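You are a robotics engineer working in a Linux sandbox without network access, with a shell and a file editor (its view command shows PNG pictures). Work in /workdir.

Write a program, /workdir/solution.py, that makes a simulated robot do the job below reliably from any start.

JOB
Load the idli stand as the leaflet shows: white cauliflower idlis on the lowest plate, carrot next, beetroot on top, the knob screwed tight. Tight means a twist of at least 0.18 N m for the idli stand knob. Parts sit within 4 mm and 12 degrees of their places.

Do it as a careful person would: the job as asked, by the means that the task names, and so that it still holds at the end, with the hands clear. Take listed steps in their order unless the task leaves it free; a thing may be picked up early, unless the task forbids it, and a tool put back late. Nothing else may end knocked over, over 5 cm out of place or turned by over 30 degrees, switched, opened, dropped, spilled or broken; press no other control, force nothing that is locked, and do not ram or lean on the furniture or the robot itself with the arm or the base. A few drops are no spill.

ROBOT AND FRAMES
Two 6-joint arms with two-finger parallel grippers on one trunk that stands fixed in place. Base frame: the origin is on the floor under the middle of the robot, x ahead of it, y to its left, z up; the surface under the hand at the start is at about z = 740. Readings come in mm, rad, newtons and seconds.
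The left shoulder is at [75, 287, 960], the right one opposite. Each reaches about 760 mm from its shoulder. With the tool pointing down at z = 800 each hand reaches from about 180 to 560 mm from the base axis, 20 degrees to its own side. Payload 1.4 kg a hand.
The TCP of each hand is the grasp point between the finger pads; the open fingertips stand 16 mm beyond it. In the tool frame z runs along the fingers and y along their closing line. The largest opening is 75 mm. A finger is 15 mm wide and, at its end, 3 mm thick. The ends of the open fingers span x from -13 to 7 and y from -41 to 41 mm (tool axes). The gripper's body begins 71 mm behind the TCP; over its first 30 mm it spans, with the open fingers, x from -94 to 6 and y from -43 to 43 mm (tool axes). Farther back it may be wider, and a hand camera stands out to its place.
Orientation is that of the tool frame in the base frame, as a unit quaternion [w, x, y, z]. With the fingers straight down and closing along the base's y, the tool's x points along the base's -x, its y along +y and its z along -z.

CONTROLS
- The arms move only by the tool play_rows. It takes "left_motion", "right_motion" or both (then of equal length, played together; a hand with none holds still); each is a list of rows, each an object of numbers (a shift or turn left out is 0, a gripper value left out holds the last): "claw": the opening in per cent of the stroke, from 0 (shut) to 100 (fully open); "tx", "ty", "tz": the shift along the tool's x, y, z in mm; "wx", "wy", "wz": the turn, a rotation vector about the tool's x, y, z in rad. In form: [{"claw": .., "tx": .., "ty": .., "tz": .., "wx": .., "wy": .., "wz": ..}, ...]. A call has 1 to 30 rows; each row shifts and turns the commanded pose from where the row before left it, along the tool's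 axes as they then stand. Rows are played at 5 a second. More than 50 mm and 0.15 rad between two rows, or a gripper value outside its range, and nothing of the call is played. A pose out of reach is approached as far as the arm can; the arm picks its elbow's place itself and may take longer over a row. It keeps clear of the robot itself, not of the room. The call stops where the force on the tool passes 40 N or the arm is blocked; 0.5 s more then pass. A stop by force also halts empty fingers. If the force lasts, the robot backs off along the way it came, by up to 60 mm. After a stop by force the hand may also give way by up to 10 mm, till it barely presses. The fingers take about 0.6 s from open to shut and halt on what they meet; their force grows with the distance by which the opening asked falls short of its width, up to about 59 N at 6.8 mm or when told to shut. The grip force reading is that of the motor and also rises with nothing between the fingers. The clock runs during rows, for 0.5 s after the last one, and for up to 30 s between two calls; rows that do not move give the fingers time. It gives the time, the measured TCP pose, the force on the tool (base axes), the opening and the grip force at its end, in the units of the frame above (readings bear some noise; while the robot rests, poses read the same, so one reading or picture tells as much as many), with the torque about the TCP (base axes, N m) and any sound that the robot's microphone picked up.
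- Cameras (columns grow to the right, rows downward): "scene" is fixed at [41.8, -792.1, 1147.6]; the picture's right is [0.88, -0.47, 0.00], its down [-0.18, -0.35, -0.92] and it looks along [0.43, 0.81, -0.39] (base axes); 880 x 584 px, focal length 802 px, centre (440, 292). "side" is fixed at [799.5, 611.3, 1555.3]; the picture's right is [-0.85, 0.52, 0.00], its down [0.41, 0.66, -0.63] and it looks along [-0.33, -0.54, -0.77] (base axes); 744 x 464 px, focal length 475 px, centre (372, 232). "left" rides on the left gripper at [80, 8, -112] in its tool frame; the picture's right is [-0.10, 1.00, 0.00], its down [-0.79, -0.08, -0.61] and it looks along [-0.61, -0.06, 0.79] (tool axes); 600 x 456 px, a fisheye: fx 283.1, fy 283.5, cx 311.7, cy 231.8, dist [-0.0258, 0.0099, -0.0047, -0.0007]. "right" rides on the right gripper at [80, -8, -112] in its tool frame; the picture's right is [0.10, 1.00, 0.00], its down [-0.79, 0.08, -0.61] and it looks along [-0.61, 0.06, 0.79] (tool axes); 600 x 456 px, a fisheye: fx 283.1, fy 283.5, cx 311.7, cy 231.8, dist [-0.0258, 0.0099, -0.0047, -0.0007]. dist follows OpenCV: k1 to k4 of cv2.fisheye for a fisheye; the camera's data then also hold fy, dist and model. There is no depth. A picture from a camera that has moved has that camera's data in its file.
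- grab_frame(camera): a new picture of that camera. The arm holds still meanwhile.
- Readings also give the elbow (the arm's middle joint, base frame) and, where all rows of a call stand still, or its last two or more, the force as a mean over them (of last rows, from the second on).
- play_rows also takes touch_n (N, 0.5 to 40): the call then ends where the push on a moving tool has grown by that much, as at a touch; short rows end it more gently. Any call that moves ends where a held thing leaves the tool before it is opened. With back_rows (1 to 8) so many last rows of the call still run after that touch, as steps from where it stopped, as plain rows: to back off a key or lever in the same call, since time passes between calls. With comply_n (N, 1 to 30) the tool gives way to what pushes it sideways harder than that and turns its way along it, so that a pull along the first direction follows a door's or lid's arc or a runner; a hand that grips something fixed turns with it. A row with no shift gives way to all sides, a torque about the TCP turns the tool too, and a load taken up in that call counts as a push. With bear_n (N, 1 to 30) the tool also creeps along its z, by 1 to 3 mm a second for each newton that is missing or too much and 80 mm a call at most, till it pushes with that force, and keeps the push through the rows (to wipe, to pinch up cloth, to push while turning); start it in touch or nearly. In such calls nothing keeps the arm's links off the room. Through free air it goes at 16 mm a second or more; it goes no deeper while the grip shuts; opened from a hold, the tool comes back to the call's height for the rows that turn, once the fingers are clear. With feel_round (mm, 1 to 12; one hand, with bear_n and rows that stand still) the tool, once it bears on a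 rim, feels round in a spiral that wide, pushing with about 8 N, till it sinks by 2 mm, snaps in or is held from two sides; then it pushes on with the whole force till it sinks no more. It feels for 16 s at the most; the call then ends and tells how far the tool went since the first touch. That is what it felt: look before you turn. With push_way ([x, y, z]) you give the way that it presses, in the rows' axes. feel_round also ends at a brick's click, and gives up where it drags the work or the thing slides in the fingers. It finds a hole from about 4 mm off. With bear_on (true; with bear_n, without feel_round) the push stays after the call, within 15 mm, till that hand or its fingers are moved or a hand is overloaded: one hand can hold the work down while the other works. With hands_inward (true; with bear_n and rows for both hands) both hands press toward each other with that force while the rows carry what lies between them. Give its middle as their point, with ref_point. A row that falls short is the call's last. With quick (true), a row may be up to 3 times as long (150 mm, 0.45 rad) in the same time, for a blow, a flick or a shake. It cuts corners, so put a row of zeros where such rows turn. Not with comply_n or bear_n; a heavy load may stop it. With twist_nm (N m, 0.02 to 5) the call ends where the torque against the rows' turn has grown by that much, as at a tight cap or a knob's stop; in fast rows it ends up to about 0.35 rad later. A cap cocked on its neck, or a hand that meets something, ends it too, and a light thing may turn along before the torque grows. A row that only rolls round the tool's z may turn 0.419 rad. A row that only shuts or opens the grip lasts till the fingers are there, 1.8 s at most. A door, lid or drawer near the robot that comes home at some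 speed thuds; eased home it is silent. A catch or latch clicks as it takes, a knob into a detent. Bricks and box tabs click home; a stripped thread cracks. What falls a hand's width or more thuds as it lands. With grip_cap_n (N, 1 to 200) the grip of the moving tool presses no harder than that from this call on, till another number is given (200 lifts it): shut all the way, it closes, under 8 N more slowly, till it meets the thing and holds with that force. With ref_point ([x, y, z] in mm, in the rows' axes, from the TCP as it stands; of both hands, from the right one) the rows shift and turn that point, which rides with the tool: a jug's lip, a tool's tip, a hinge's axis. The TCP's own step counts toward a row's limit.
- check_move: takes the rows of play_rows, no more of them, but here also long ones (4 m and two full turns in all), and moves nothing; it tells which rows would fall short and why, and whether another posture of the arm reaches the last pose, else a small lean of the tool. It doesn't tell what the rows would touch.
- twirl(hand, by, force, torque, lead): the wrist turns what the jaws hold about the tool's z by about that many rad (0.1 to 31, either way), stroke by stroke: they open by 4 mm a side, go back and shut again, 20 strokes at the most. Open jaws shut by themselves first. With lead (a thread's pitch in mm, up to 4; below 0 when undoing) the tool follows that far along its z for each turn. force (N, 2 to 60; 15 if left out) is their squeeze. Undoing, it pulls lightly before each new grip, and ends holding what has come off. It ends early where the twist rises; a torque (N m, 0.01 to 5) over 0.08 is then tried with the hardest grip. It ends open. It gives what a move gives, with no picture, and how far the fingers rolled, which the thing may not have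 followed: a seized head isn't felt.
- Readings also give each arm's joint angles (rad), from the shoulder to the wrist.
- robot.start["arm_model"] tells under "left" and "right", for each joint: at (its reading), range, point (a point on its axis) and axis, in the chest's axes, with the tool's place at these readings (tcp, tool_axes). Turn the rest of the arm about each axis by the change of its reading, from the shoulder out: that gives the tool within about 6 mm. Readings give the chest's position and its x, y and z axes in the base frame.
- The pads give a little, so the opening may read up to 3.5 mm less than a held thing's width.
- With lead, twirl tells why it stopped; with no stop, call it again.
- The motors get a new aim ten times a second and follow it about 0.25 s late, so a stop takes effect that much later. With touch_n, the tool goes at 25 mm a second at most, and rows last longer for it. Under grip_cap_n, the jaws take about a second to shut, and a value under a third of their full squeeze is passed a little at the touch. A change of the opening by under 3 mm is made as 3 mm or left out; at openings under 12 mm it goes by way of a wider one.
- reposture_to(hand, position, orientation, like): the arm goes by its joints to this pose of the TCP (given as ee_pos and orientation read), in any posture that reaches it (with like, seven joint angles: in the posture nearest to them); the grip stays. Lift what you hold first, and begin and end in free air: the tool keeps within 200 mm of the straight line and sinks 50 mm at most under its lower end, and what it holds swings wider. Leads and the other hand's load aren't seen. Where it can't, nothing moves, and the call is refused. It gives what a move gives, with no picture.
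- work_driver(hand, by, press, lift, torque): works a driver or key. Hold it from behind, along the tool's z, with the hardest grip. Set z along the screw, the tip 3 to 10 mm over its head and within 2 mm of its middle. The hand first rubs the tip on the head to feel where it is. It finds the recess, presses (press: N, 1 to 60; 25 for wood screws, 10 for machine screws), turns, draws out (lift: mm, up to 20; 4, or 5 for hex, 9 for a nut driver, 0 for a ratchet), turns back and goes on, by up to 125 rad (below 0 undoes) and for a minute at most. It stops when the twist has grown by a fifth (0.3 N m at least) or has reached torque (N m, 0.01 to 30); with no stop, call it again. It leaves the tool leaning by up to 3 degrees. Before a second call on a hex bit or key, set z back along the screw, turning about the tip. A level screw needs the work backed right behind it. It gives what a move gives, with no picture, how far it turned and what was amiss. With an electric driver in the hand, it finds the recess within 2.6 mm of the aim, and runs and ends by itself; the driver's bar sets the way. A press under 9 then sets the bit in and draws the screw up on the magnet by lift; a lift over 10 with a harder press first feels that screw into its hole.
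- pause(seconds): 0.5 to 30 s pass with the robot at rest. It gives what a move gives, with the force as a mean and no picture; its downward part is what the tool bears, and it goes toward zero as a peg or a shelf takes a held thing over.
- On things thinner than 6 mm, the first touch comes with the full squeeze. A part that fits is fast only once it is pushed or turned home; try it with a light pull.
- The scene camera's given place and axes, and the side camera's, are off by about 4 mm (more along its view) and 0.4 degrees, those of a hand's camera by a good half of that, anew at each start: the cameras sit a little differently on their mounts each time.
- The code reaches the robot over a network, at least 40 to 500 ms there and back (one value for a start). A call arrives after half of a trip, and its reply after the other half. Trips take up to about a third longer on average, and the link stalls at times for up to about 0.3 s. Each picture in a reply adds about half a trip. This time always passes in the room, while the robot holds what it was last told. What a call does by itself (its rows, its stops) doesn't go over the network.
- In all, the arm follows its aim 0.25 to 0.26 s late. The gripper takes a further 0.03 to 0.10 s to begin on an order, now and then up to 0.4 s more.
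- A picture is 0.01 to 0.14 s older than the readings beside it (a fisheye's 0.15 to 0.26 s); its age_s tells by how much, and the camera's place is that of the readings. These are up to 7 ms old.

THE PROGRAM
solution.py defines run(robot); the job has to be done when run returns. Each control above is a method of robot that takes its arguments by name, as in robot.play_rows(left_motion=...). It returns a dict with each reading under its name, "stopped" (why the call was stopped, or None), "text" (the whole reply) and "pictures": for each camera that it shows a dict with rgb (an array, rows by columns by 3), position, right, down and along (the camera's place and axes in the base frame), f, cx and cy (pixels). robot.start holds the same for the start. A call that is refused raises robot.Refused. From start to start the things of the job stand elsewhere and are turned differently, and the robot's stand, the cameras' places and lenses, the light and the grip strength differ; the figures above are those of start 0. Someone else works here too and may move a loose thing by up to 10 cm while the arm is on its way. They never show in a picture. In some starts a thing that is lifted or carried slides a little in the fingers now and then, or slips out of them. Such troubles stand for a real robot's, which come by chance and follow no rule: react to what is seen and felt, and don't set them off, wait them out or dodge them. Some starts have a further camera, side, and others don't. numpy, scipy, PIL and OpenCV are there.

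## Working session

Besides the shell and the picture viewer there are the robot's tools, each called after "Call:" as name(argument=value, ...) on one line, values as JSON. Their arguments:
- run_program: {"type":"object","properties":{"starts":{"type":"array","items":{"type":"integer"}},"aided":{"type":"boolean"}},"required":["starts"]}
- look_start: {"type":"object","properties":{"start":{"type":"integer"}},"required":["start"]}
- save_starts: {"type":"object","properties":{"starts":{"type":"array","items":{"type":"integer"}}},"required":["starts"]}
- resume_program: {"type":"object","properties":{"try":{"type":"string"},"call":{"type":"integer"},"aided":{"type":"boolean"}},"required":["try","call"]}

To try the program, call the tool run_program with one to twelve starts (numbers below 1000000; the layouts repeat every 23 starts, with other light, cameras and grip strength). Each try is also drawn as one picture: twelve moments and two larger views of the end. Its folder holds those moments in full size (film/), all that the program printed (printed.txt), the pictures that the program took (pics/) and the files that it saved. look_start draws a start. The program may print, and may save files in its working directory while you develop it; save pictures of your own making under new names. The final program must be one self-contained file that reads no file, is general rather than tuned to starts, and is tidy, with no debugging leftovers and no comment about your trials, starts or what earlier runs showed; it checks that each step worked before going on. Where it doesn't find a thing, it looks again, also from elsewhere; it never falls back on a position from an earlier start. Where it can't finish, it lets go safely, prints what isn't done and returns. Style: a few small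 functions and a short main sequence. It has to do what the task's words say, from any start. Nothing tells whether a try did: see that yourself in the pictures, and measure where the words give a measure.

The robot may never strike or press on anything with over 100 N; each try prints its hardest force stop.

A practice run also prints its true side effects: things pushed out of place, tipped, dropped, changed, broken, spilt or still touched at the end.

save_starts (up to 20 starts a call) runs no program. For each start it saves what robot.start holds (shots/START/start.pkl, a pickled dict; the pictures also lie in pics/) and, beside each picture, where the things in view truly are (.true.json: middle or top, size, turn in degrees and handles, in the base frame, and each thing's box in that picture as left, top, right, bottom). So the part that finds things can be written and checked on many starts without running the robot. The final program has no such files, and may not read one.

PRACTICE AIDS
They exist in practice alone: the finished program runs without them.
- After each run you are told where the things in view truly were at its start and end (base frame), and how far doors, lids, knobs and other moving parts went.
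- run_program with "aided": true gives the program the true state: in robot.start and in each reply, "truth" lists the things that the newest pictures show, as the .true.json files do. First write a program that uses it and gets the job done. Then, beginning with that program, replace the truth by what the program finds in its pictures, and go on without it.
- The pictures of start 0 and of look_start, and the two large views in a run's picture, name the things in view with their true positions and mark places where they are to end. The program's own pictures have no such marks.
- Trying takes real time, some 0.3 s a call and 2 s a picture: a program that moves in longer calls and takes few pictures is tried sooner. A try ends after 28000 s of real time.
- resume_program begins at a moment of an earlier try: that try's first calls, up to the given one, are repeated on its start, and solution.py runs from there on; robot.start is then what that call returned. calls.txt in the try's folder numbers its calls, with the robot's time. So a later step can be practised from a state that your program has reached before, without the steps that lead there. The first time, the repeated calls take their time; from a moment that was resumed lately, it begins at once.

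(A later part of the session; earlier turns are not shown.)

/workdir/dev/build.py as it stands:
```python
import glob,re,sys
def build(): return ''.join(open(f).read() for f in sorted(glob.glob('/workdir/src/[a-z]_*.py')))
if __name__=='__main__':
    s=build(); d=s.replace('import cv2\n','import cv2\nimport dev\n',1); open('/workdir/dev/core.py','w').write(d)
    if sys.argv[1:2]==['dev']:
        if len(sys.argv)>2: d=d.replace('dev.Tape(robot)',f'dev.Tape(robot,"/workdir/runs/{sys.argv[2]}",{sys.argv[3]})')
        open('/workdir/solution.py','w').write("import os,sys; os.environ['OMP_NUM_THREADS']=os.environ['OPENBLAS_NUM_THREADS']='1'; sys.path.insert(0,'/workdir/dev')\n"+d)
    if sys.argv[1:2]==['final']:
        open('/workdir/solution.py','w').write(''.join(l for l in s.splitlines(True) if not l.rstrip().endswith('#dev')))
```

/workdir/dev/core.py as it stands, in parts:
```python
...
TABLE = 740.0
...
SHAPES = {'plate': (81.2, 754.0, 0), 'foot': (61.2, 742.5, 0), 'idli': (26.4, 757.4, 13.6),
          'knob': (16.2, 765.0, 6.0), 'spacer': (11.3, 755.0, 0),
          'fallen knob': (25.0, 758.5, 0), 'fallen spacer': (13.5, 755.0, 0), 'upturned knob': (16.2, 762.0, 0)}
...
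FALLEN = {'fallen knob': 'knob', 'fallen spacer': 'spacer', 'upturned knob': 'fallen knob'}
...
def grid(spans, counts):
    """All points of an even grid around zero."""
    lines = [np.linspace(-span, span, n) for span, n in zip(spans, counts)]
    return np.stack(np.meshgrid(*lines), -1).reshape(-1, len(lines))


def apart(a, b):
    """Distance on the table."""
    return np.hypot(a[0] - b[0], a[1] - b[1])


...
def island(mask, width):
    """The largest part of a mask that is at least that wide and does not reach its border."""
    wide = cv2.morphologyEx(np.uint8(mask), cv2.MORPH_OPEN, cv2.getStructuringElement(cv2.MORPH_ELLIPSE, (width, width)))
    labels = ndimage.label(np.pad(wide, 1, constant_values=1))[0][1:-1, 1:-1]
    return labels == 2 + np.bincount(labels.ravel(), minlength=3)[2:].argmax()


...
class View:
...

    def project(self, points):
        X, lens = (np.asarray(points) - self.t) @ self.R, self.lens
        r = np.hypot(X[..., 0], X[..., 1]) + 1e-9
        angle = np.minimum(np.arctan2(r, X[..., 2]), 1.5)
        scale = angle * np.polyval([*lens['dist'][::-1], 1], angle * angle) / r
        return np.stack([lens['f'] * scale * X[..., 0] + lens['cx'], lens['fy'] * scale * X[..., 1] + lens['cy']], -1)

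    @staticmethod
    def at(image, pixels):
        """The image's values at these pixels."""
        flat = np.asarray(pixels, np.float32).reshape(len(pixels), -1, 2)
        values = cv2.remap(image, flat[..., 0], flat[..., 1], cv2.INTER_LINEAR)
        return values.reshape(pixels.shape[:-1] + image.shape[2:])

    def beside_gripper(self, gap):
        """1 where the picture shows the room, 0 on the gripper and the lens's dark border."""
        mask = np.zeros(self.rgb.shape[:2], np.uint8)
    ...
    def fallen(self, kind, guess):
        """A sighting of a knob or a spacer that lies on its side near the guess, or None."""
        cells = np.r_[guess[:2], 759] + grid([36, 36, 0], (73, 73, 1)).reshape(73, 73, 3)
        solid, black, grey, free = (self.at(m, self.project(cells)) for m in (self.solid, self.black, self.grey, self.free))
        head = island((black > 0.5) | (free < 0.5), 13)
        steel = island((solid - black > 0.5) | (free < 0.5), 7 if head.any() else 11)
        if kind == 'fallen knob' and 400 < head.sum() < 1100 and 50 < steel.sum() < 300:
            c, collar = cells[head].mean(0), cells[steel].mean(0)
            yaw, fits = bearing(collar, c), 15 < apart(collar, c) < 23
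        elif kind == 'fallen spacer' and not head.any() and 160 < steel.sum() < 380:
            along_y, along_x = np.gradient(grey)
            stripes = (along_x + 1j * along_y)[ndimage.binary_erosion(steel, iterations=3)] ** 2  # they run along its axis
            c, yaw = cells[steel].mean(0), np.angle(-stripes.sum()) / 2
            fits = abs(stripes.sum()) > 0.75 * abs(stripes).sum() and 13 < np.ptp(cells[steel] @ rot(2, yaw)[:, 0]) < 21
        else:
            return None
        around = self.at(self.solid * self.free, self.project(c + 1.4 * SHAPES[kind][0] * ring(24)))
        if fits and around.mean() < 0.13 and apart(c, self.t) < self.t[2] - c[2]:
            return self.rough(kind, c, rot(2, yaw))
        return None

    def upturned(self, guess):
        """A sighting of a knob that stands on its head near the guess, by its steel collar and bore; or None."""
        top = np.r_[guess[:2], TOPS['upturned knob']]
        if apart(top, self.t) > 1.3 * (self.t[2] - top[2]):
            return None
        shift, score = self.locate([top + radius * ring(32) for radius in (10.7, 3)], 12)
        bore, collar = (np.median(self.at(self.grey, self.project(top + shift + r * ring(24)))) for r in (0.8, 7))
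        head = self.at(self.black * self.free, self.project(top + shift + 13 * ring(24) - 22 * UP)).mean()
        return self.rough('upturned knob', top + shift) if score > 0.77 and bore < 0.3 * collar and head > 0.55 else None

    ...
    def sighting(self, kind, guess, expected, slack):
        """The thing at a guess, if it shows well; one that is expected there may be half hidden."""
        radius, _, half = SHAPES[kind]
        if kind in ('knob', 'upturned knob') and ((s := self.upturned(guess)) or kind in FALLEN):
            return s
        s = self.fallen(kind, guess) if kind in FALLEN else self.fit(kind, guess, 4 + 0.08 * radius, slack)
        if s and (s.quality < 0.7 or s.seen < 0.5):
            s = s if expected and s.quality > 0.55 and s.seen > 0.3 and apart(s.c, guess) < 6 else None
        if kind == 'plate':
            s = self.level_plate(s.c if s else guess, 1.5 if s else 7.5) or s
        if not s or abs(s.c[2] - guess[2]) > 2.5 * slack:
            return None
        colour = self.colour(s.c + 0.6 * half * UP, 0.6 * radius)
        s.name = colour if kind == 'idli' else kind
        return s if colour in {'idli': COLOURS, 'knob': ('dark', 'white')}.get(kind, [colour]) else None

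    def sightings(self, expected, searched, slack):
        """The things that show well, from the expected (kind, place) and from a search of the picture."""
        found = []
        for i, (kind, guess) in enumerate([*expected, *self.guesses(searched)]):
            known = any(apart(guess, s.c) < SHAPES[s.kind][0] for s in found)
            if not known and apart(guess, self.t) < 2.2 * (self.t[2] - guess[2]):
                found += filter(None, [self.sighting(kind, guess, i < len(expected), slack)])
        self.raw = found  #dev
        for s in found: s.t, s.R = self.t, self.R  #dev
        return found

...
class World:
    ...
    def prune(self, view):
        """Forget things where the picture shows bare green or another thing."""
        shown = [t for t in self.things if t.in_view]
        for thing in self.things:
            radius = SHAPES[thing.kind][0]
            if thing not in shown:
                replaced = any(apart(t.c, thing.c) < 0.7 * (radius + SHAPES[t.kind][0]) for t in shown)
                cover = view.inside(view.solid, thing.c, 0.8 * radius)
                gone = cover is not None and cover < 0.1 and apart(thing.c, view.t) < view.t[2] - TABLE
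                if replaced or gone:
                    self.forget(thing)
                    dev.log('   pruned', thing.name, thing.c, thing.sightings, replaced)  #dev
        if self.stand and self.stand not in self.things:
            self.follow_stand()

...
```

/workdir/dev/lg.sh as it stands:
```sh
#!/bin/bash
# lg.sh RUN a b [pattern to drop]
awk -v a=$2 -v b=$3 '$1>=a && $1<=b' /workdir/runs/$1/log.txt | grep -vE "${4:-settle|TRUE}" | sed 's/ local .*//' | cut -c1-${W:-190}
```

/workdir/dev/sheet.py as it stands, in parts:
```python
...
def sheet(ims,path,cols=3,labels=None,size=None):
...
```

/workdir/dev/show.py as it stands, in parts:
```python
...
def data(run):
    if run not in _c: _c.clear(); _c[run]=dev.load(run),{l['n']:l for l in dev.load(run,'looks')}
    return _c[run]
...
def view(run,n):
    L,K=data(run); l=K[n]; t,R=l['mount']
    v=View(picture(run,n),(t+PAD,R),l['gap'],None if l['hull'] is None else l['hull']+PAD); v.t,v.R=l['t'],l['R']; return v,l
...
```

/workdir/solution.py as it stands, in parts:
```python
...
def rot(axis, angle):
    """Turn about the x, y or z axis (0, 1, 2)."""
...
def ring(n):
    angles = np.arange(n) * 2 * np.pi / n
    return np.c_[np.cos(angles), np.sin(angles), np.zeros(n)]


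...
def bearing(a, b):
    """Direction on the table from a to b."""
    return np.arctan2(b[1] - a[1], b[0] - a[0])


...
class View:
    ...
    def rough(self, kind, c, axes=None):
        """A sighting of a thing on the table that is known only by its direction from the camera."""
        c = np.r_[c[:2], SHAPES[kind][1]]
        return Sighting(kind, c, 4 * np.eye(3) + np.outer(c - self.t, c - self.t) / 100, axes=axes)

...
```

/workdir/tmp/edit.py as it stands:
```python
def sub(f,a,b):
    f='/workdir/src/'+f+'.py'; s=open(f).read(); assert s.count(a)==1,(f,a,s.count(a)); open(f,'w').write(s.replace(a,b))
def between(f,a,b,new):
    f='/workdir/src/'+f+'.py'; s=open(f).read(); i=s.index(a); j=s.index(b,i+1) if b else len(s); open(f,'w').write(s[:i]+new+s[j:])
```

```bash
cd /workdir; for s in 950 955 961 968; do echo "== $s"; grep -E "LAID|SABOT|KNOB|FLIP|TROUBLE|gripped|set down|grip |missing" runs/018_start$s/log.txt | cut -c1-170 | head -50; done
```

```text
== 950
  37 MAP [[plate [577.6 124. ] 12] [plate [368.2 161.3] 10] [plate [472.8 326.5] 11] [carrot [ 401.9 -375.3] 7] [white [ 404.6 -300.3] 7] [carrot [ 330.7 -297.8] 5] [beet
  37  grip knob [ 609.3 -156.6  764.8] [right [140. -45. 140.   0.] 0] 3.10
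  46  gripped knob 31.20 [-0.9 -0.5 -0.1]
  54 LAID knob [ 609.3 -156.6  759. ] 80.00 83.00
  54 SABOTAGED [[ 609.3 -156.6  764.8]]
  54  missing {'foot': 1, 'knob': 1}
  58 KNOBS [[fallen knob [ 609.8 -151.   758.5]]]
  58  grip fallen knob [ 609.8 -151.   758.5] None inf
  58  grip fallen knob [ 609.8 -151.   758.5] None inf
  58  grip fallen knob [ 609.8 -151.   758.5] None inf
  58  grip fallen knob [ 609.8 -151.   758.5] None inf
  58  grip fallen knob [ 609.8 -151.   758.5] None inf
  58  grip fallen knob [ 609.8 -151.   758.5] None inf
  58  grip fallen knob [ 609.8 -151.   758.5] None inf
  58  grip fallen knob [ 609.8 -151.   758.5] None inf
  58  grip fallen knob [ 609.8 -151.   758.5] None inf
  58  grip fallen knob [ 609.8 -151.   758.5] None inf
  58  grip fallen knob [ 609.8 -151.   758.5] None inf
  58  grip fallen knob [ 609.8 -151.   758.5] None inf
  58  grip fallen knob [ 609.8 -151.   758.5] None inf
  58  grip fallen knob [ 609.8 -151.   758.5] None inf
  58  grip fallen knob [ 609.8 -151.   758.5] None inf
  58  grip fallen knob [ 609.8 -151.   758.5] None inf
  58  grip fallen knob [ 609.8 -151.   758.5] None inf
  58  grip fallen knob [ 609.8 -151.   758.5] None inf
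  58 NO FLIP
  58 KNOB IS fallen knob [ 609.8 -151.   758.5]
  58  grip fallen knob [ 609.8 -151.   758.5] None inf
  58  grip fallen knob [ 609.8 -151.   758.5] None inf
  58  grip fallen knob [ 609.8 -151.   758.5] None inf
  58  grip fallen knob [ 609.8 -151.   758.5] None inf
  58  grip fallen knob [ 609.8 -151.   758.5] None inf
  58  grip fallen knob [ 609.8 -151.   758.5] None inf
  58  grip fallen knob [ 609.8 -151.   758.5] None inf
  58  grip fallen knob [ 609.8 -151.   758.5] None inf
  58  grip fallen knob [ 609.8 -151.   758.5] None inf
  58  grip fallen knob [ 609.8 -151.   758.5] None inf
  58  grip fallen knob [ 609.8 -151.   758.5] None inf
  58  grip fallen knob [ 609.8 -151.   758.5] None inf
  58  grip fallen knob [ 609.8 -151.   758.5] None inf
  58  grip fallen knob [ 609.8 -151.   758.5] None inf
  58  grip fallen knob [ 609.8 -151.   758.5] None inf
  58  grip fallen knob [ 609.8 -151.   758.5] None inf
  58  grip fallen knob [ 609.8 -151.   758.5] [right [260. -48. 270.   0.] 0] 9.93
  63  gripped fallen knob 31.20 [ 0.5  0.1 -0.5]
  69  set down fallen knob [ 0.  -1.2  0.1] [-0.2  0.2 -0.3]
  75 KNOB IS fallen knob [ 515.9 -116.8  758.5]
  75  grip fallen knob [ 515.9 -116.8  758.5] [right [ 90.  18. 130. -69.] 0] 5.24
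  83  gripped fallen knob 31.60 [-1.6  0.4  0.9]
  89  set down knob [1.1 1.1 2.3] [ 0.2 -0.3 -0.2]
== 955
  35 MAP [[plate [314.1  99.1] 8] [plate [514.  113.9] 11] [plate [415.3 280.7] 9] [foot [535.7 -98.4] 13] [carrot [ 371.6 -359.7] 7] [white [ 367.3 -284.8] 8] [beetroot 
  35  grip knob [345.2 -61.5 764.8] [left [140. -45. 140.   0.] 0] 3.10
  43  gripped knob 31.30 [ 0.3 -0.8  1. ]
  51 LAID knob [345.2 -61.5 759. ] 230.00 83.00
  51 SABOTAGED [[345.2 -61.5 764.8]]
  51  missing {'carrot': 1, 'beetroot': 1, 'knob': 1}
  55  missing {'beetroot': 1}
  57  missing {'beetroot': 1}
  59  missing {'beetroot': 1}
  61  missing {'beetroot': 1}
  65  missing {'beetroot': 1}
  67  missing {'beetroot': 1}
  69  missing {'beetroot': 1}
  71  missing {'beetroot': 1}
  73  missing {'beetroot': 1}
  75  missing {'beetroot': 1}
  77  missing {'beetroot': 1}
  77  missing {'beetroot': 1}
  79  missing {'beetroot': 1}
  81  missing {'beetroot': 1}
  81  missing {'beetroot': 1}
  85  missing {'beetroot': 1}
  87  missing {'beetroot': 1}
  91 KNOBS [[knob [345.3 -63.  765. ]]]
  95 KNOB IS knob [345.4 -63.1 765. ]
== 961
  37 MAP [[plate [376.6 262.4] 10] [foot [521.6  14.3] 12] [carrot [ 467.3 -285.4] 10] [beetroot [ 393.4 -283.1] 8] [white [ 469.7 -210.3] 10] [carrot [ 395.6 -208.2] 9] 
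  37  grip knob [666.8 -79.8 764.9] [right [180. -48. 200.   0.] 0] 4.12
  45  gripped knob 31.00 [-0.4 -0.7 -1.5]
  50 SABOTAGED [[666.8 -79.8 764.9]]
  50  missing {'knob': 1}
  54 KNOBS [[knob [634.7 -77.9 765. ]]]
  54 KNOB IS knob [634.7 -77.9 765. ]
== 968
  37 MAP [[plate [361.1 137.3] 10] [plate [577.2 169.2] 13] [plate [470.1 334.5] 11] [foot [456.9 -52.9] 12] [carrot [ 479.2 -393.4] 8] [carrot [ 405.3 -319.6] 7] [white 
  37  grip knob [ 295.5 -114.4  764.8] [left [ 60. -45.  60.   0.] 0] 3.10
  45  gripped knob 31.00 [0.7 0.3 0.2]
  53 LAID knob [ 295.5 -114.4  759. ] 40.00 65.00
  53 SABOTAGED [[ 295.5 -114.4  764.8]]
  53  missing {'beetroot': 1, 'knob': 1}
  57  missing {'beetroot': 1}
  59  missing {'beetroot': 1}
  61  missing {'beetroot': 1}
  63  missing {'beetroot': 1}
  65  missing {'beetroot': 1}
  67  missing {'beetroot': 1}
  69  missing {'beetroot': 1}
  71  missing {'beetroot': 1}
  73  missing {'beetroot': 1}
  75  missing {'beetroot': 1}
  77  missing {'beetroot': 1}
  79  missing {'beetroot': 1}
  81  missing {'beetroot': 1}
  83  missing {'beetroot': 1}
  85  missing {'beetroot': 1}
  89  missing {'beetroot': 1}
  91  missing {'beetroot': 1}
  93  missing {'beetroot': 1}
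  95  missing {'beetroot': 1}
  99 KNOBS [[fallen knob [ 294.7 -112.9  758.2]]]
  99  grip fallen knob [ 294.7 -112.9  758.2] None inf
  99  grip fallen knob [ 294.7 -112.9  758.2] None inf
  99  grip fallen knob [ 294.7 -112.9  758.2] None inf
  99  grip fallen knob [ 294.7 -112.9  758.2] None inf
  99  grip fallen knob [ 294.7 -112.9  758.2] None inf
  99  grip fallen knob [ 294.7 -112.9  758.2] None inf
  99  grip fallen knob [ 294.7 -112.9  758.2] None inf
  99  grip fallen knob [ 294.7 -112.9  758.2] None inf
  99  grip fallen knob [ 294.7 -112.9  758.2] None inf
  99  grip fallen knob [ 294.7 -112.9  758.2] None inf
  99  grip fallen knob [ 294.7 -112.9  758.2] [left [ 30. -48.  70.  84.] 0] 7.20
 106  gripped fallen knob 31.70 [ 0.5 -0.6 -1.4]
 114 FLIPPED [324. 356. 752.]
 114  missing {'knob': 1}
 118 KNOBS [[upturned knob [323.7 359.5 762. ]]]
 122 KNOB IS upturned knob [323.7 359.4 762. ]
 122  grip upturned knob [323.7 359.4 762. ] None inf
 122  grip upturned knob [323.7 359.4 762. ] None inf
 122  grip upturned knob [323.7 359.4 762. ] [left [ 90.  18.  90. -69.] 0] 3.47
 127  gripped upturned knob 18.70 [-1.   1.4 -1.8]
 134  set down fallen knob [-0.7  3.1 -2. ] [ 0.6  0.  -0.1]
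 144 TROUBLE the fallen knob is not where it was put
 144  missing {'knob': 1}
 146  missing {'knob': 1}
```

```bash
cd /workdir && for s in 60 65; do echo "== $s"; grep -E "overlook|   cup|TROUBLE|nudged|doubt|STOPPED|TEXT" runs/018_start$s/log.txt | cut -c1-170; grep wind runs/018_start$s/log.txt | tail -4; done
```

```text
== 60
 214  overlook right [257.1  -0.1 946.2] 10.00
 214    cup [-0.3  0.5  0. ] 0.62 white 2.94
 214    cup [1.1 0.2 0. ] 0.71 white 3.31
 214    cup [-0.9 -0.2  0. ] 0.73 white 1.21
 214    cup [-0.9  0.5  0. ] 0.73 white 2.87
 328  overlook right [264.3  -3.  946.9] 10.00
 328    cup [ 0.2 -0.4  0. ] 0.91 carrot 6.51
 328    cup [-0.3 -0.7  0. ] 0.91 carrot 9.04
 328    cup [-0.6 -0.7  0. ] 0.91 carrot 5.32
 328    cup [ 0.1 -2.   0. ] 0.91 carrot 5.89
 433  overlook right [330.5 -93.8 963.4] 20.00
 433    cup [0.5 0.2 0. ] 0.91 beetroot 9.74
 433    cup [ 0.8 -0.7  0. ] 0.91 beetroot 11.59
 433    cup [ 0.6 -0.5  0. ] 0.91 beetroot 7.70
 433    cup [-0.4 -0.2  0. ] 0.91 beetroot 6.92
 659  wind -135.00 press 2 twist 0.06 -0.01 spun 0.39 31.60 [ 1.  -0.2 -1.4]
 661  wind -180.00 press 2 twist 0.16 0.09 spun 3.70 31.60 [ 0.7 -1.2 -1.1]
 671  wind -45.00 press 2 twist 0.26 0.19 spun 31.67 30.40 [-0.   0.   1.4]
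 674  wind -55.00 press 20 twist 0.43 0.36 spun 0.20 30.40 [0.  0.1 1.8]
== 65
  76 TROUBLE foot the fingers did not close squarely on the foot
 209  overlook right [341.7 -46.3 946.2] 10.00
 209    cup [ 0.1 -0.3  0. ] 0.70 white 3.80
 209    cup [ 0.7 -0.7  0. ] 0.67 white 4.76
 209    cup [1.1 0.3 0. ] 0.68 white 2.69
 209    cup [-0.1 -0.4  0. ] 0.70 white 7.69
 330  overlook right [337.8 -39.5 946.9] 10.00
 330    cup [ 0.4 -0.1  0. ] 0.91 carrot 9.24
 330    cup [ 0.4 -0.5  0. ] 0.91 carrot 10.44
 330    cup [ 0.8 -0.5  0. ] 0.91 carrot 9.58
 330    cup [-1.1 -2.4  0. ] 0.91 carrot 6.31
 442  overlook right [336.4 -37.2 974.3] 10.00
 442    cup [ 0.3 -1.1  0. ] 0.91 beetroot 14.52
 442    cup [ 0.2 -0.4  0. ] 0.91 beetroot 13.93
 442    cup [0.8 0.3 0. ] 0.91 beetroot 12.21
 442    cup [-0.3 -0.2  0. ] 0.91 beetroot 9.05
 654  wind -180.00 press 2 twist 0.19 0.12 spun 0.35 29.60 [ 2.1 -2.4  3.7]
 663  wind -45.00 press 2 twist 0.20 0.13 spun 39.52 30.70 [-0.1  2.   0.4]
 666  wind -55.00 press 20 twist 0.31 0.24 spun 0.17 30.70 [0.1 1.9 0.3]
 668  wind -65.00 press 20 twist 0.47 0.40 spun 0.21 30.70 [0.4 1.6 0.4]
```

```bash
cd /workdir && dev/lg.sh 018_start968 120 210 "settle|TRUE|None inf|travel" | head -90; grep MAP runs/018_start955/log.txt runs/018_start968/log.txt; grep -E "pruned" runs/018_start955/log.txt runs/018_start968/log.txt | head -20
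```

```text
 122   look 45 left [316.7 358.1 936.7] pusps 21
 122 KNOB IS upturned knob [323.7 359.4 762. ]
 122  grip upturned knob [323.7 359.4 762. ] [left [ 90.  18.  90. -69.] 0] 3.47
 125   look 46 left [324.7 358.  821.7] ppsu 21
 127  gripped upturned knob 18.70 [-1.   1.4 -1.8]
 129   look 47 left [324.2 358.8 823.5] psp 20
 132   look 48 left [ 295.5 -273.3  819.9] si 20
 134  set down fallen knob [-0.7  3.1 -2. ] [ 0.6  0.  -0.1]
 138   look 49 left [ 299.4 -270.2  806.1] si 21
 140   look 50 left [347.2  41.2 967.8] sipfipiiiispiissii 21
 142   look 51 left [350.1 121.5 963.1] pfpss 21
 144   look 52 left [466.9 110.3 960.9] ppifsisiii 21
 144 TROUBLE the fallen knob is not where it was put
 144  missing {'knob': 1}
 146   look 53 left [468.  110.2 959.8] ppfiiiissii 21
 146  missing {'knob': 1}
 148   look 54 left [522.8 105.8 960.1] ppsifisiiis 21
 148  missing {'knob': 1}
 150   look 55 left [349.4 118.2 963.9] ssppf 21
 150  missing {'knob': 1}
 152   look 56 left [351.   39.1 969. ] pipipsisiiifssiiiiii 21
 152  missing {'knob': 1}
 154   look 57 left [400.9 250.6 948.6] spppsfs 21
 154  missing {'knob': 1}
 156   look 58 left [548.4 250.7 939.2] ppss 21
 156  missing {'knob': 1}
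 158   look 59 left [519.2 301.4 898.6] spp 21
 158  missing {'knob': 1}
 160   look 60 left [378.8 300.6 970.3] ppsipssiifi 21
 160  missing {'knob': 1}
 162   look 61 left [257.4 160.4 958. ] fpsppss 21
 162  missing {'knob': 1}
 164   look 62 left [490.2 329.8 928.3] pppfss 21
 164  missing {'knob': 1}
 166   look 63 left [328.  340.9 888.5] psps 21
 166  missing {'knob': 1}
 168   look 64 left [528.8 400.8 899. ] pps 21
 168  missing {'knob': 1}
 170   look 65 left [301.  379.3 888.2] pspp 21
 170  missing {'knob': 1}
 172   look 66 left [477.  448.7 897.8] psp 21
 172  missing {'knob': 1}
 174   look 67 left [400.  480.2 896.4] fpspp 21
 174  missing {'knob': 1}
 178   look 68 right [ 298.5 -379.5  889.1] ifisiiiiii 21
 178 KNOB IS fallen knob [ 299.5 -273.   758.5]
 178  grip fallen knob [ 299.5 -273.   758.5] [right [ 80.  25.  80. -69.] 0] 3.47
 181   look 69 right [ 299.2 -274.3  811.8] siiiiifiiii 21
 186  gripped fallen knob 31.20 [ 0.2 -0.2 -1.5]
 188   look 70 right [ 298.7 -273.4  812. ] iiiisiiiii 20
 190   look 71 right [ 297.7 -464.5  818.9] ii 20
 192  set down knob [-2.4  0.9  1.7] [0.1 0.5 0.2]
 196   look 72 right [ 298.4 -464.1  814.5] iik 21
 200   look 73 right [ 298.  -463.7  866. ] iik 21
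 200 KNOB IS knob [ 296.6 -462.2  764.7]
 200 GIVEN UP test over
 204   look 74 right [ 298.2 -464.2  917.1] kii 21
runs/018_start955/log.txt:  35 MAP [[plate [314.1  99.1] 8] [plate [514.  113.9] 11] [plate [415.3 280.7] 9] [foot [535.7 -98.4] 13] [carrot [ 371.6 -359.7] 7] [white [ 367.3 -284.8] 8] [beetroot [ 441.1 -280.7] 9] [knob [345.2 -61.5] 8] [spacer [ 307.6 -167.8] 5] [spacer [ 400.7 -162.8] 10] [spacer [ 300.5 -122.6] 6] [spacer [403.6 -61.1] 9] [carrot [ 514.7 -276.2] 7] [carrot [ 449.5 -429.9] 4] [white [ 445.3 -355.2] 6] [white [ 453.8 -504.3] 3] [beetroot [ 375.9 -434.3] 3] [white [ 523.  -425.7] 4] [beetroot [ 519.1 -350.9] 5] [carrot [ 380.4 -508.9] 1]] missing {'carrot': 1, 'beetroot': 1}
runs/018_start968/log.txt:  37 MAP [[plate [361.1 137.3] 10] [plate [577.2 169.2] 13] [plate [470.1 334.5] 11] [foot [456.9 -52.9] 12] [carrot [ 479.2 -393.4] 8] [carrot [ 405.3 -319.6] 7] [white [ 479.  -318.8] 10] [white [ 405.  -244.7] 10] [beetroot [ 478.7 -244.5] 10] [knob [ 295.5 -114.4] 5] [spacer [ 303.1 -211.9] 7] [spacer [579.1 -69. ] 13] [spacer [624.6  -8.9] 14] [spacer [305.1 287.9] 6] [beetroot [ 405.8 -394.1] 4] [carrot [ 552.2 -243.8] 5] [carrot [ 406.5 -468.6] 2] [white [ 479.7 -467.8] 3] [white [ 552.6 -393.2] 4] [beetroot [ 552.6 -318.4] 4]] missing {'beetroot': 1}
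runs/018_start955/log.txt:  63    pruned fallen knob [340.7 -68.3 758.5] 2 True
runs/018_start968/log.txt:   7    pruned spacer [580.1 -62.8 755. ] 0 True
```

```bash
cd /workdir && python3 dev/show.py 018_start968 128-160
```

```text
(no output)
```

View /workdir/tmp/a.png

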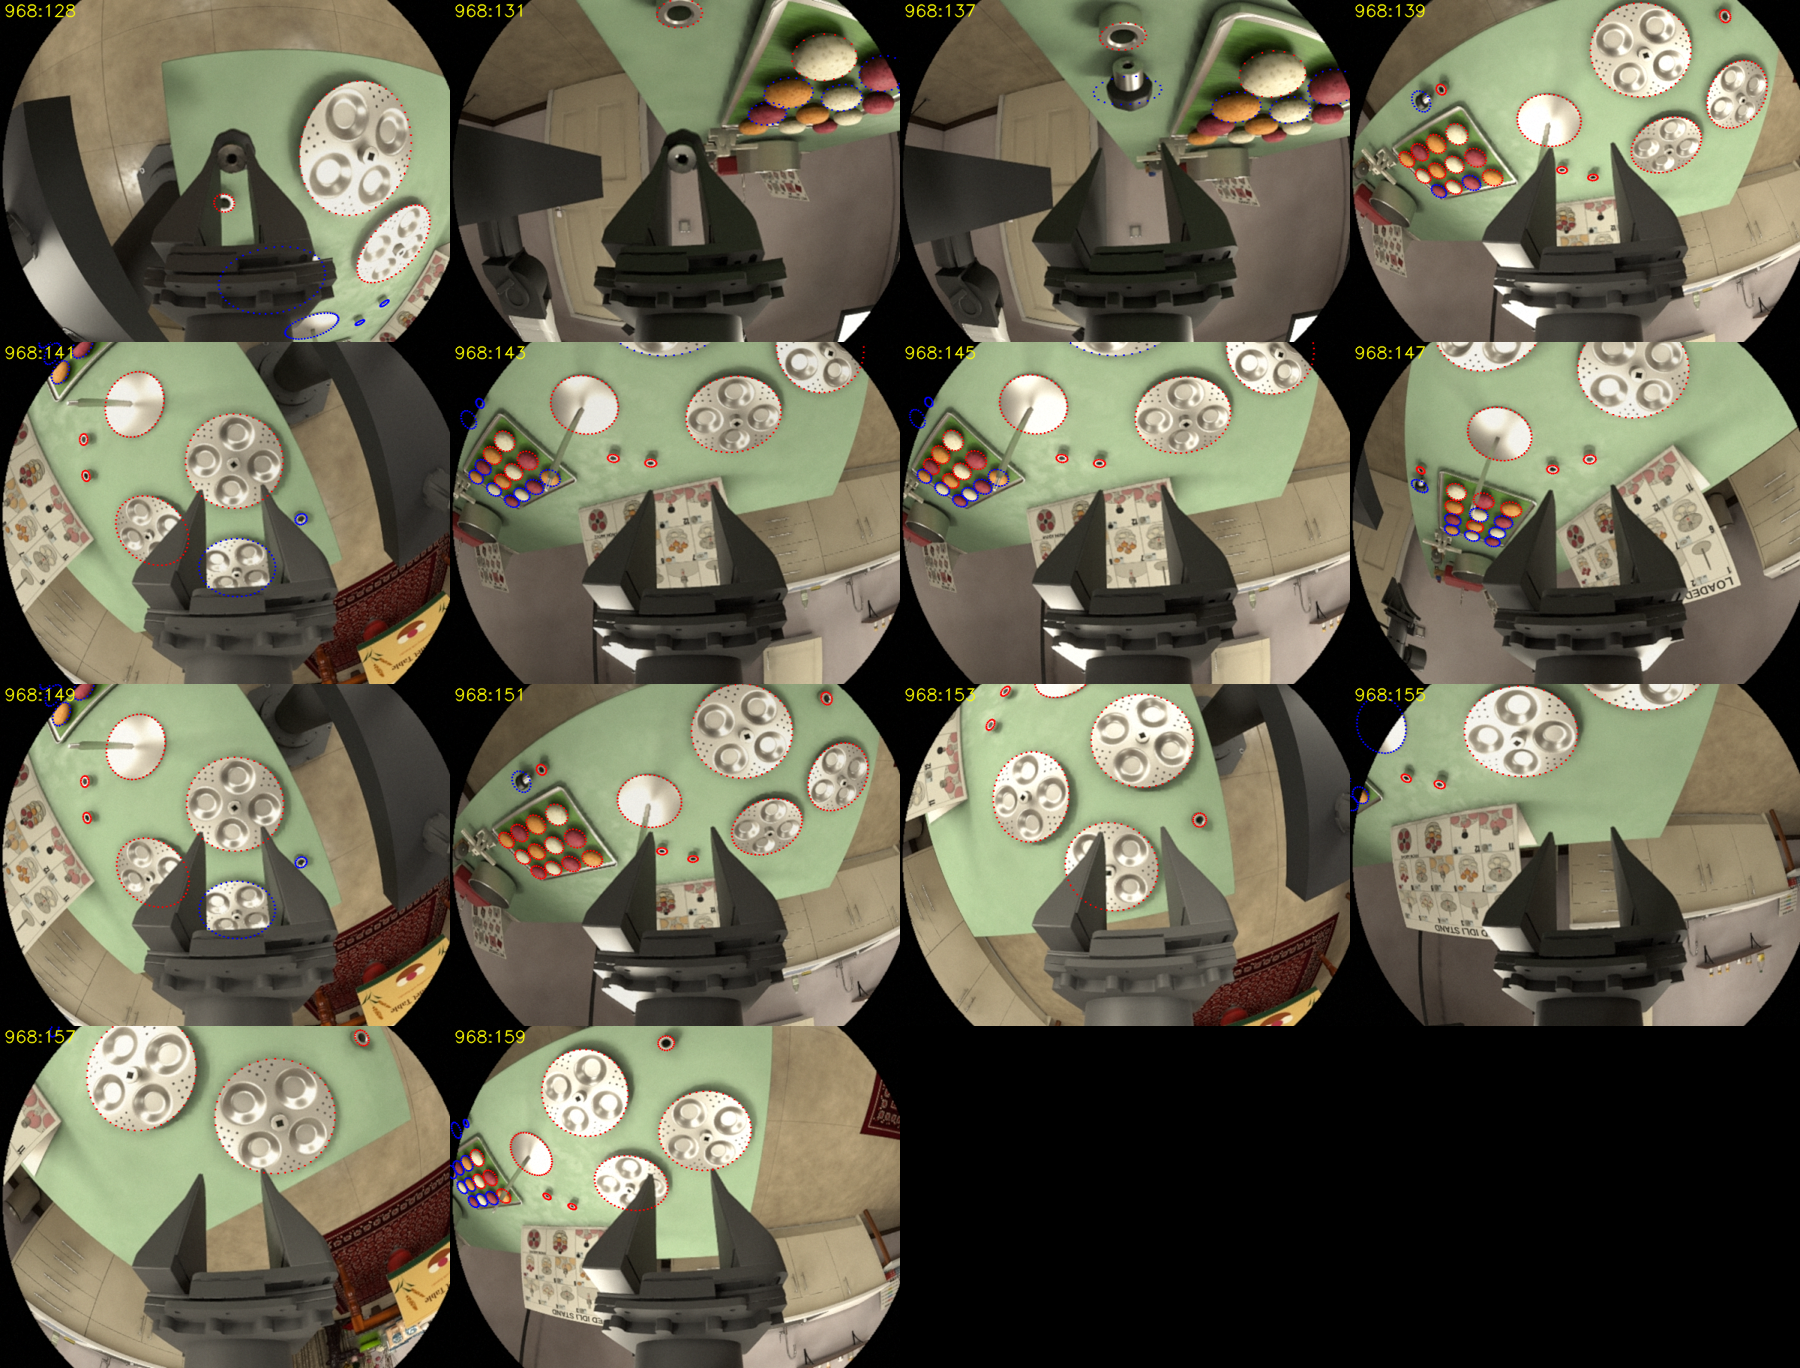

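```bash
cd /workdir && cat > tmp/e6.py <<'E'
import sys; sys.path.insert(0,'/workdir/tmp')
from edit import *
sub('c_view',"""    @staticmethod
    def at(image""",'''    def slant(self, c):
        """How far aside a place lies from the camera for each mm that it lies below."""
        return apart(c, self.t) / max(self.t[2] - c[2], 1)

    @staticmethod
    def at(image''')
sub('c_view',"around.mean() < 0.13 and apart(c, self.t) < self.t[2] - c[2]:","around.mean() < 0.13 and self.slant(c) < 1:")
sub('c_view',"if apart(top, self.t) > 1.3 * (self.t[2] - top[2]):","if self.slant(top) > 1.3:")
sub('c_view',"""        if kind in ('knob', 'upturned knob') and ((s := self.upturned(guess)) or kind in FALLEN):
            return s
""","""        if kind in ('knob', 'upturned knob'):
            s = self.upturned(guess) or (self.slant(guess) < 0.6 and self.fallen('fallen knob', guess))
            if s or kind in FALLEN:
                return s
""")
sub('c_view',"""            known = any(apart(guess, s.c) < SHAPES[s.kind][0] for s in found)
            if not known and apart(guess, self.t) < 2.2 * (self.t[2] - guess[2]):
""","""            taken = [(s.kind, s.c) for s in found]
            if i >= len(expected) and self.slant(guess) > 0.6:  # from aside, a fallen part can pass for an upright one
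                taken += [(other, c) for other, c in expected if other in FALLEN]
            if self.slant(guess) < 2.2 and all(apart(guess, c) > SHAPES[other][0] for other, c in taken):
""")
sub('d_map',"cover < 0.1 and apart(thing.c, view.t) < view.t[2] - TABLE","cover < 0.1 and view.slant(thing.c) < 1.1")
E
python3 tmp/e6.py && python3 dev/build.py && cat > tmp/t_fk.py <<'E'
import sys,glob; sys.path.insert(0,'/workdir/dev')
from show import *
from collections import Counter
ims=[];lab=[]
for run in sys.argv[1:]:
    L,K=data(run); C=Counter(); bad=[]
    for n,l in K.items():
        for name,kind,c,seen,k in l['things']:
            if name.endswith('knob') and k>1 and apart(c,l['t'])<.6*(l['t'][2]-c[2]):
                v,_=view(run,n); s=v.sighting('knob',c,True,5); C[name,s and s.name]+=1
                if s and s.name!=name:
                    u=v.project(c); M=np.float32([[3,0,100-3*u[0]],[0,3,100-3*u[1]]]); ims.append(cv2.warpAffine(v.lens['rgb'],M,(200,200),flags=cv2.INTER_CUBIC)); lab.append(f"{run.split('start')[1]}:{n} {name[0]}>{s.name[0]}")
    print(run,dict(C),flush=True)
sheet(ims[:36],'/workdir/tmp/a.png',9,lab[:36],(200,200))
E
python3 tmp/t_fk.py runs/018_* runs/017_start1? runs/017_start5? runs/016_start3? runs/016_start9*
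```

```text
runs/018_start60 {('knob', 'knob'): 1}
runs/018_start65 {('knob', 'knob'): 2}
runs/018_start950 {('fallen knob', 'fallen knob'): 3}
runs/018_start955 {('knob', 'knob'): 4, ('knob', None): 1, ('fallen knob', 'fallen knob'): 1, ('fallen knob', 'knob'): 1}
runs/018_start961 {}
runs/018_start968 {('knob', 'knob'): 3, ('knob', None): 1, ('fallen knob', None): 1, ('fallen knob', 'fallen knob'): 3, ('upturned knob', 'upturned knob'): 3}
runs/017_start16 {('knob', 'knob'): 11, ('knob', None): 2}
runs/017_start18 {('knob', 'knob'): 4}
runs/017_start52 {('knob', 'knob'): 1}
runs/017_start54 {('knob', 'knob'): 7, ('knob', None): 1}
runs/017_start55 {('knob', 'knob'): 27, ('knob', None): 16}
runs/017_start56 {}
runs/017_start58 {('knob', 'knob'): 15, ('knob', None): 10, ('knob', 'fallen knob'): 2}
runs/017_start59 {('knob', 'knob'): 26, ('knob', None): 20}
runs/016_start30 {('knob', 'knob'): 2}
runs/016_start34 {('knob', 'knob'): 1}
runs/016_start38 {('knob', 'knob'): 16, ('knob', None): 8}
runs/016_start900 {('knob', 'knob'): 8, ('knob', None): 4, ('fallen knob', 'fallen knob'): 4, ('knob', 'fallen knob'): 5}
runs/016_start907 {('knob', None): 2, ('fallen knob', 'fallen knob'): 1, ('knob', 'knob'): 1}
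runs/016_start916 {('knob', 'knob'): 2, ('fallen knob', 'fallen knob'): 1}
```

View /workdir/tmp/a.png

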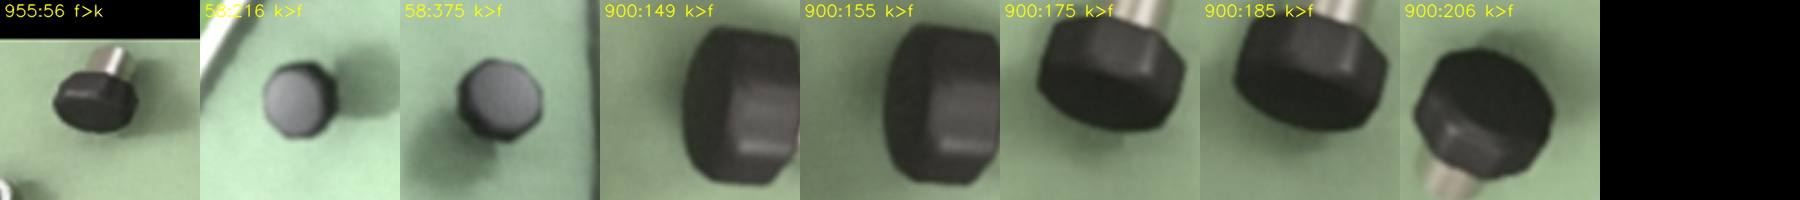

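```bash
cd /workdir && cat > tmp/t_fk2.py <<'E'
import sys,glob; sys.path.insert(0,'/workdir/dev')
from show import *
np.set_printoptions(precision=2)
for run in sys.argv[1:]:
    L,K=data(run)
    for n,l in K.items():
        for name,kind,c,seen,k in l['things']:
            if name.endswith('knob') and k>1 and apart(c,l['t'])<1*(l['t'][2]-c[2]):
                v,_=view(run,n); s=v.fallen('fallen knob',c)
                if not s: continue
                cells = np.r_[c[:2], 759] + grid([36, 36, 0], (73, 73, 1)).reshape(73, 73, 3)
                solid, black, grey, free,hue = (v.at(m, v.project(cells)) for m in (v.solid, v.black, v.grey, v.free,v.hue))
                head = island((black > 0.5) | (free < 0.5), 13); steel = island((solid - black > 0.5) | (free < 0.5), 7)
                print(run[-8:],n,name,'slant %.2f'%v.slant(c),head.sum(),steel.sum(),'extent',np.ptp(cells[head]@s.axes,axis=0)[:2],'steel grey',np.percentile(grey[steel],[10,50,90]),'hue %.2f'%np.median(hue[steel]))
E
python3 tmp/t_fk2.py runs/018_start9* runs/017_start58 runs/017_start59 runs/017_start55 runs/016_start9*
```

```text
start950 57 fallen knob slant 0.59 790 121 extent [28.42 35.9 ] steel grey [0.78 0.94 1.01] hue 0.16
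start950 74 fallen knob slant 0.41 788 78 extent [29.49 32.25] steel grey [0.75 0.79 0.98] hue 0.16
start950 77 fallen knob slant 0.19 522 187 extent [19.32 31.36] steel grey [0.78 0.93 1.35] hue 0.16
start955 54 fallen knob slant 0.57 691 135 extent [23.77 35.88] steel grey [0.76 0.91 1.08] hue 0.15
start968 56 fallen knob slant 0.62 688 225 extent [23.52 42.88] steel grey [0.83 1.03 1.31] hue 0.16
start968 94 fallen knob slant 0.60 857 95 extent [32.18 34.38] steel grey [0.77 0.91 0.96] hue 0.15
start968 177 fallen knob slant 0.29 743 113 extent [28.45 31.73] steel grey [0.8  0.94 1.05] hue 0.17
start968 180 fallen knob slant 0.09 590 168 extent [21.32 33.71] steel grey [0.77 0.96 1.39] hue 0.18
_start58 162 knob slant 0.87 822 150 extent [35.71 35.95] steel grey [0.71 0.74 0.77] hue 0.17
_start58 216 knob slant 0.57 524 286 extent [23.57 30.58] steel grey [0.72 0.77 0.84] hue 0.17
_start58 375 knob slant 0.50 758 90 extent [30.36 29.85] steel grey [0.71 0.73 0.76] hue 0.17
_start58 543 knob slant 0.87 857 133 extent [35.67 35.58] steel grey [0.71 0.74 0.76] hue 0.17
start900 93 fallen knob slant 0.41 635 195 extent [23.28 33.68] steel grey [0.81 1.06 1.17] hue 0.16
start900 97 fallen knob slant 0.71 563 248 extent [22.68 35.08] steel grey [0.8  1.1  1.25] hue 0.16
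start900 99 fallen knob slant 0.91 609 286 extent [18.36 39.19] steel grey [0.83 0.99 1.13] hue 0.16
start900 129 fallen knob slant 0.86 889 135 extent [32.85 36.22] steel grey [0.82 1.   1.07] hue 0.14
start900 133 fallen knob slant 0.50 651 199 extent [23.86 32.94] steel grey [0.83 1.11 1.2 ] hue 0.15
start900 149 knob slant 0.07 609 182 extent [23.45 30.73] steel grey [0.85 1.27 1.42] hue 0.16
start900 155 knob slant 0.06 605 178 extent [23.13 30.76] steel grey [0.88 1.32 1.48] hue 0.17
start900 175 knob slant 0.17 687 157 extent [26.64 30.76] steel grey [0.79 1.02 1.22] hue 0.17
start900 185 knob slant 0.15 688 155 extent [26.24 31.04] steel grey [0.79 1.04 1.23] hue 0.17
start900 206 knob slant 0.47 854 95 extent [33.24 31.22] steel grey [0.81 0.89 0.98] hue 0.15
start900 212 fallen knob slant 0.56 765 148 extent [28.23 34.86] steel grey [0.8  1.   1.07] hue 0.15
start900 215 fallen knob slant 0.12 546 197 extent [20.28 31.23] steel grey [0.79 1.19 1.28] hue 0.18
start907 8 knob slant 0.73 766 177 extent [30.81 34.47] steel grey [0.72 0.76 0.81] hue 0.17
start907 292 knob slant 0.97 714 269 extent [20.58 44.29] steel grey [0.91 1.13 1.39] hue 0.14
start907 302 knob slant 0.99 711 286 extent [20.18 44.34] steel grey [0.87 1.1  1.34] hue 0.14
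start907 417 knob slant 0.99 705 287 extent [20.33 43.1 ] steel grey [0.89 1.13 1.38] hue 0.14
start907 529 knob slant 0.76 814 169 extent [28.59 39.81] steel grey [0.74 1.04 1.53] hue 0.16
start907 534 knob slant 0.78 815 172 extent [28.49 40.17] steel grey [0.77 1.02 1.54] hue 0.16
start907 656 knob slant 1.00 778 260 extent [22.49 45.6 ] steel grey [0.82 1.04 1.26] hue 0.14
start907 723 fallen knob slant 0.67 940 71 extent [34.43 35.9 ] steel grey [0.85 1.05 1.29] hue 0.15
start907 726 fallen knob slant 0.11 431 207 extent [17.86 31.81] steel grey [0.85 1.1  1.5 ] hue 0.16
start916 30 knob slant 0.90 909 77 extent [35.   38.49] steel grey [0.7  0.72 0.73] hue 0.17
start916 106 fallen knob slant 0.63 806 168 extent [26.56 36.37] steel grey [0.79 1.11 1.3 ] hue 0.15
start916 225 fallen knob slant 0.92 986 170 extent [30.23 44.05] steel grey [0.84 1.16 1.34] hue 0.16
start916 229 fallen knob slant 0.94 1009 187 extent [29.76 45.21] steel grey [0.84 1.18 1.37] hue 0.16
start916 338 fallen knob slant 0.93 924 183 extent [27.33 45.47] steel grey [0.87 1.2  1.36] hue 0.16
start916 344 fallen knob slant 0.91 956 183 extent [28.11 45.95] steel grey [0.86 1.18 1.35] hue 0.16
start916 483 fallen knob slant 0.60 922 94 extent [34.3  33.18] steel grey [0.79 0.88 0.96] hue 0.16
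start916 487 fallen knob slant 0.60 946 82 extent [35.23 33.55] steel grey [0.77 0.86 0.94] hue 0.16
start916 534 fallen knob slant 0.62 610 244 extent [22.01 31.95] steel grey [0.77 1.04 1.37] hue 0.16
start916 538 fallen knob slant 0.62 584 238 extent [22.16 31.66] steel grey [0.77 1.06 1.38] hue 0.16
start916 570 fallen knob slant 0.09 561 183 extent [19.93 32.31] steel grey [0.81 1.07 1.4 ] hue 0.16
```

```bash
cd /workdir && cat > tmp/e7.py <<'E'
import sys; sys.path.insert(0,'/workdir/tmp')
from edit import *
between('c_view',"    def fallen(self, kind, guess):","    def upturned(",'''    def fallen(self, kind, guess):
        """A sighting of a knob or a spacer that lies on its side near the guess, or None."""
        cells = np.r_[guess[:2], 759] + grid([36, 36, 0], (73, 73, 1)).reshape(73, 73, 3)
        pixels = self.project(cells)
        solid, black, grey, free = (self.at(image, pixels) for image in (self.solid, self.black, self.grey, self.free))
        head = island((black > 0.5) | (free < 0.5), 13)
        steel = island((solid - black > 0.5) | (free < 0.5), 7 if head.any() else 11)
        if kind == 'fallen knob' and 400 < head.sum() < 1100 and 50 < steel.sum() < 300:
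            c, collar = cells[head].mean(0), cells[steel].mean(0)
            yaw, fits = bearing(collar, c), 15 < apart(collar, c) < 23 and np.percentile(grey[steel], 90) > 0.9
        elif kind == 'fallen spacer' and not head.any() and 160 < steel.sum() < 380:
            along_y, along_x = np.gradient(grey)  # its sheen runs in stripes along its axis
            stripes = (along_x + 1j * along_y)[ndimage.binary_erosion(steel, iterations=3)] ** 2
            c, yaw = cells[steel].mean(0), np.angle(-stripes.sum()) / 2
            length = np.ptp(cells[steel] @ rot(2, yaw)[:, 0])
            fits = abs(stripes.sum()) > 0.75 * abs(stripes).sum() and 13 < length < 21
        else:
            return None
        around = self.at(self.solid * self.free, self.project(c + 1.4 * SHAPES[kind][0] * ring(24)))
        return self.rough(kind, c, rot(2, yaw)) if fits and around.mean() < 0.13 and self.slant(c) < 1 else None

''')
E
python3 tmp/e7.py && python3 dev/build.py final && awk 'length>120{print FILENAME":"FNR": "length}' solution.py | wc -l && for f in src/*.py; do awk -v f=$f 'length>120 && !/#dev$/{print f":"FNR": "$0}' $f; done; python3 - <<'E'
import ast
t=ast.parse(open('/workdir/solution.py').read())
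L=sorted(((n.end_lineno-n.lineno+1,n.name) for n in ast.walk(t) if isinstance(n,ast.FunctionDef)),reverse=True)
print(len(L),L[:25])
names={}
for n in ast.walk(t):
    if isinstance(n,ast.Name): names[n.id]=names.get(n.id,0)+(isinstance(n.ctx,ast.Load))
    if isinstance(n,ast.Attribute): names[n.attr]=names.get(n.attr,0)+(isinstance(n.ctx,ast.Load))
print('unused',[k for k,v in names.items() if v==0],[n for _,n in L if not names.get(n) and n[0]!='_'])
E
```

```text
15
src/c_view.py:15:     wide = cv2.morphologyEx(np.uint8(mask), cv2.MORPH_OPEN, cv2.getStructuringElement(cv2.MORPH_ELLIPSE, (width, width)))
src/c_view.py:40:         table = (self.beside_fingers > 0) & (ratio < 0.92) & (ratio > 0.6) & (blue > 0.62 * green) & (green > 45) & (red < green)
src/c_view.py:118:         offset = steps[k + 6] + 0.5 * np.clip(0.5 * (before - after) / np.minimum(before - 2 * peak + after, -1e-6), -1, 1)
src/c_view.py:132:                 errors = [np.sum((self.project(self.outline(kind, c + d)) - pixels) * normals, 1) for d in 0.1 * np.eye(4, 3)]
src/c_view.py:176:         return self.rough('upturned knob', top + shift) if score > 0.77 and bore < 0.3 * collar and head > 0.55 else None
src/c_view.py:257:         """The level shift that puts these closed lines on the best edges, whatever is behind, and how good those are."""
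src/c_view.py:292:             x = x + spread * (cov @ (J @ (weights * (self.spots.data[nearest] - pixels[-1]).ravel()) - 0.2 * x / spread))
src/d_map.py:14: CELLS = np.stack(np.meshgrid(np.arange(140, 760, CELL), np.arange(-640, 640, CELL), [TABLE], indexing='ij'), -1)[:, :, 0]
src/d_map.py:123:         near = [(t, s) for s in sightings for t in self.things if t.name == s.name and np.linalg.norm(t.c - s.c) < reach]
src/d_map.py:211:         """Vote for each cell of the table on whether it is bare but for the steel parts; newer pictures count for more."""
src/d_map.py:213:         shown = (np.linalg.norm(CELLS - view.t, axis=-1) < 2.2 * (view.t[2] - TABLE)) & (view.at(view.free, pixels) > 0.5)
src/e_arm.py:162:         path = [self.solve(p - share ** 2 * way, R) for share in np.linspace(1, 0, 5 + int(np.linalg.norm(way) / 25))[1:]]
src/g_hold.py:71:     penalty = 0.1 * abs(wrap(start - end)) + sum(10 * (QUARTER / 2 - abs(wrap(start - h, QUARTER))) for h in thing.failed_headings)
src/g_hold.py:73:         penalty[abs(wrap(thing.yaw_after(start, end) - yaw, np.pi if thing.kind in FALLEN else QUARTER)) > 5.01 * DEG] = np.inf
src/g_hold.py:183:         return leeway(arm.solve(shoulder(arm.side) * [1, 1, 0] + [0.7 * r, -0.7 * r * arm.side, ROD_TOP + 25], tool(np.pi - arm.side * np.pi / 4)))
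151 [(29, 'tighten'), (26, 'take_in'), (23, 'fit'), (23, 'fetch'), (21, 'guesses'), (21, 'choose_grip'), (20, 'work'), (20, 'fallen'), (18, 'travel'), (18, 'take'), (18, 'set_down'), (18, 'play_rows'), (18, 'plate'), (18, 'hover'), (18, 'edges'), (18, '__init__'), (17, 'sighting'), (17, 'place_stand'), (17, 'follow'), (16, 'thread_on'), (16, 'shift'), (16, 'look_into_cups'), (15, 'set_right'), (15, 'outline'), (15, 'free_places')]
unused ['_'] ['run']
```

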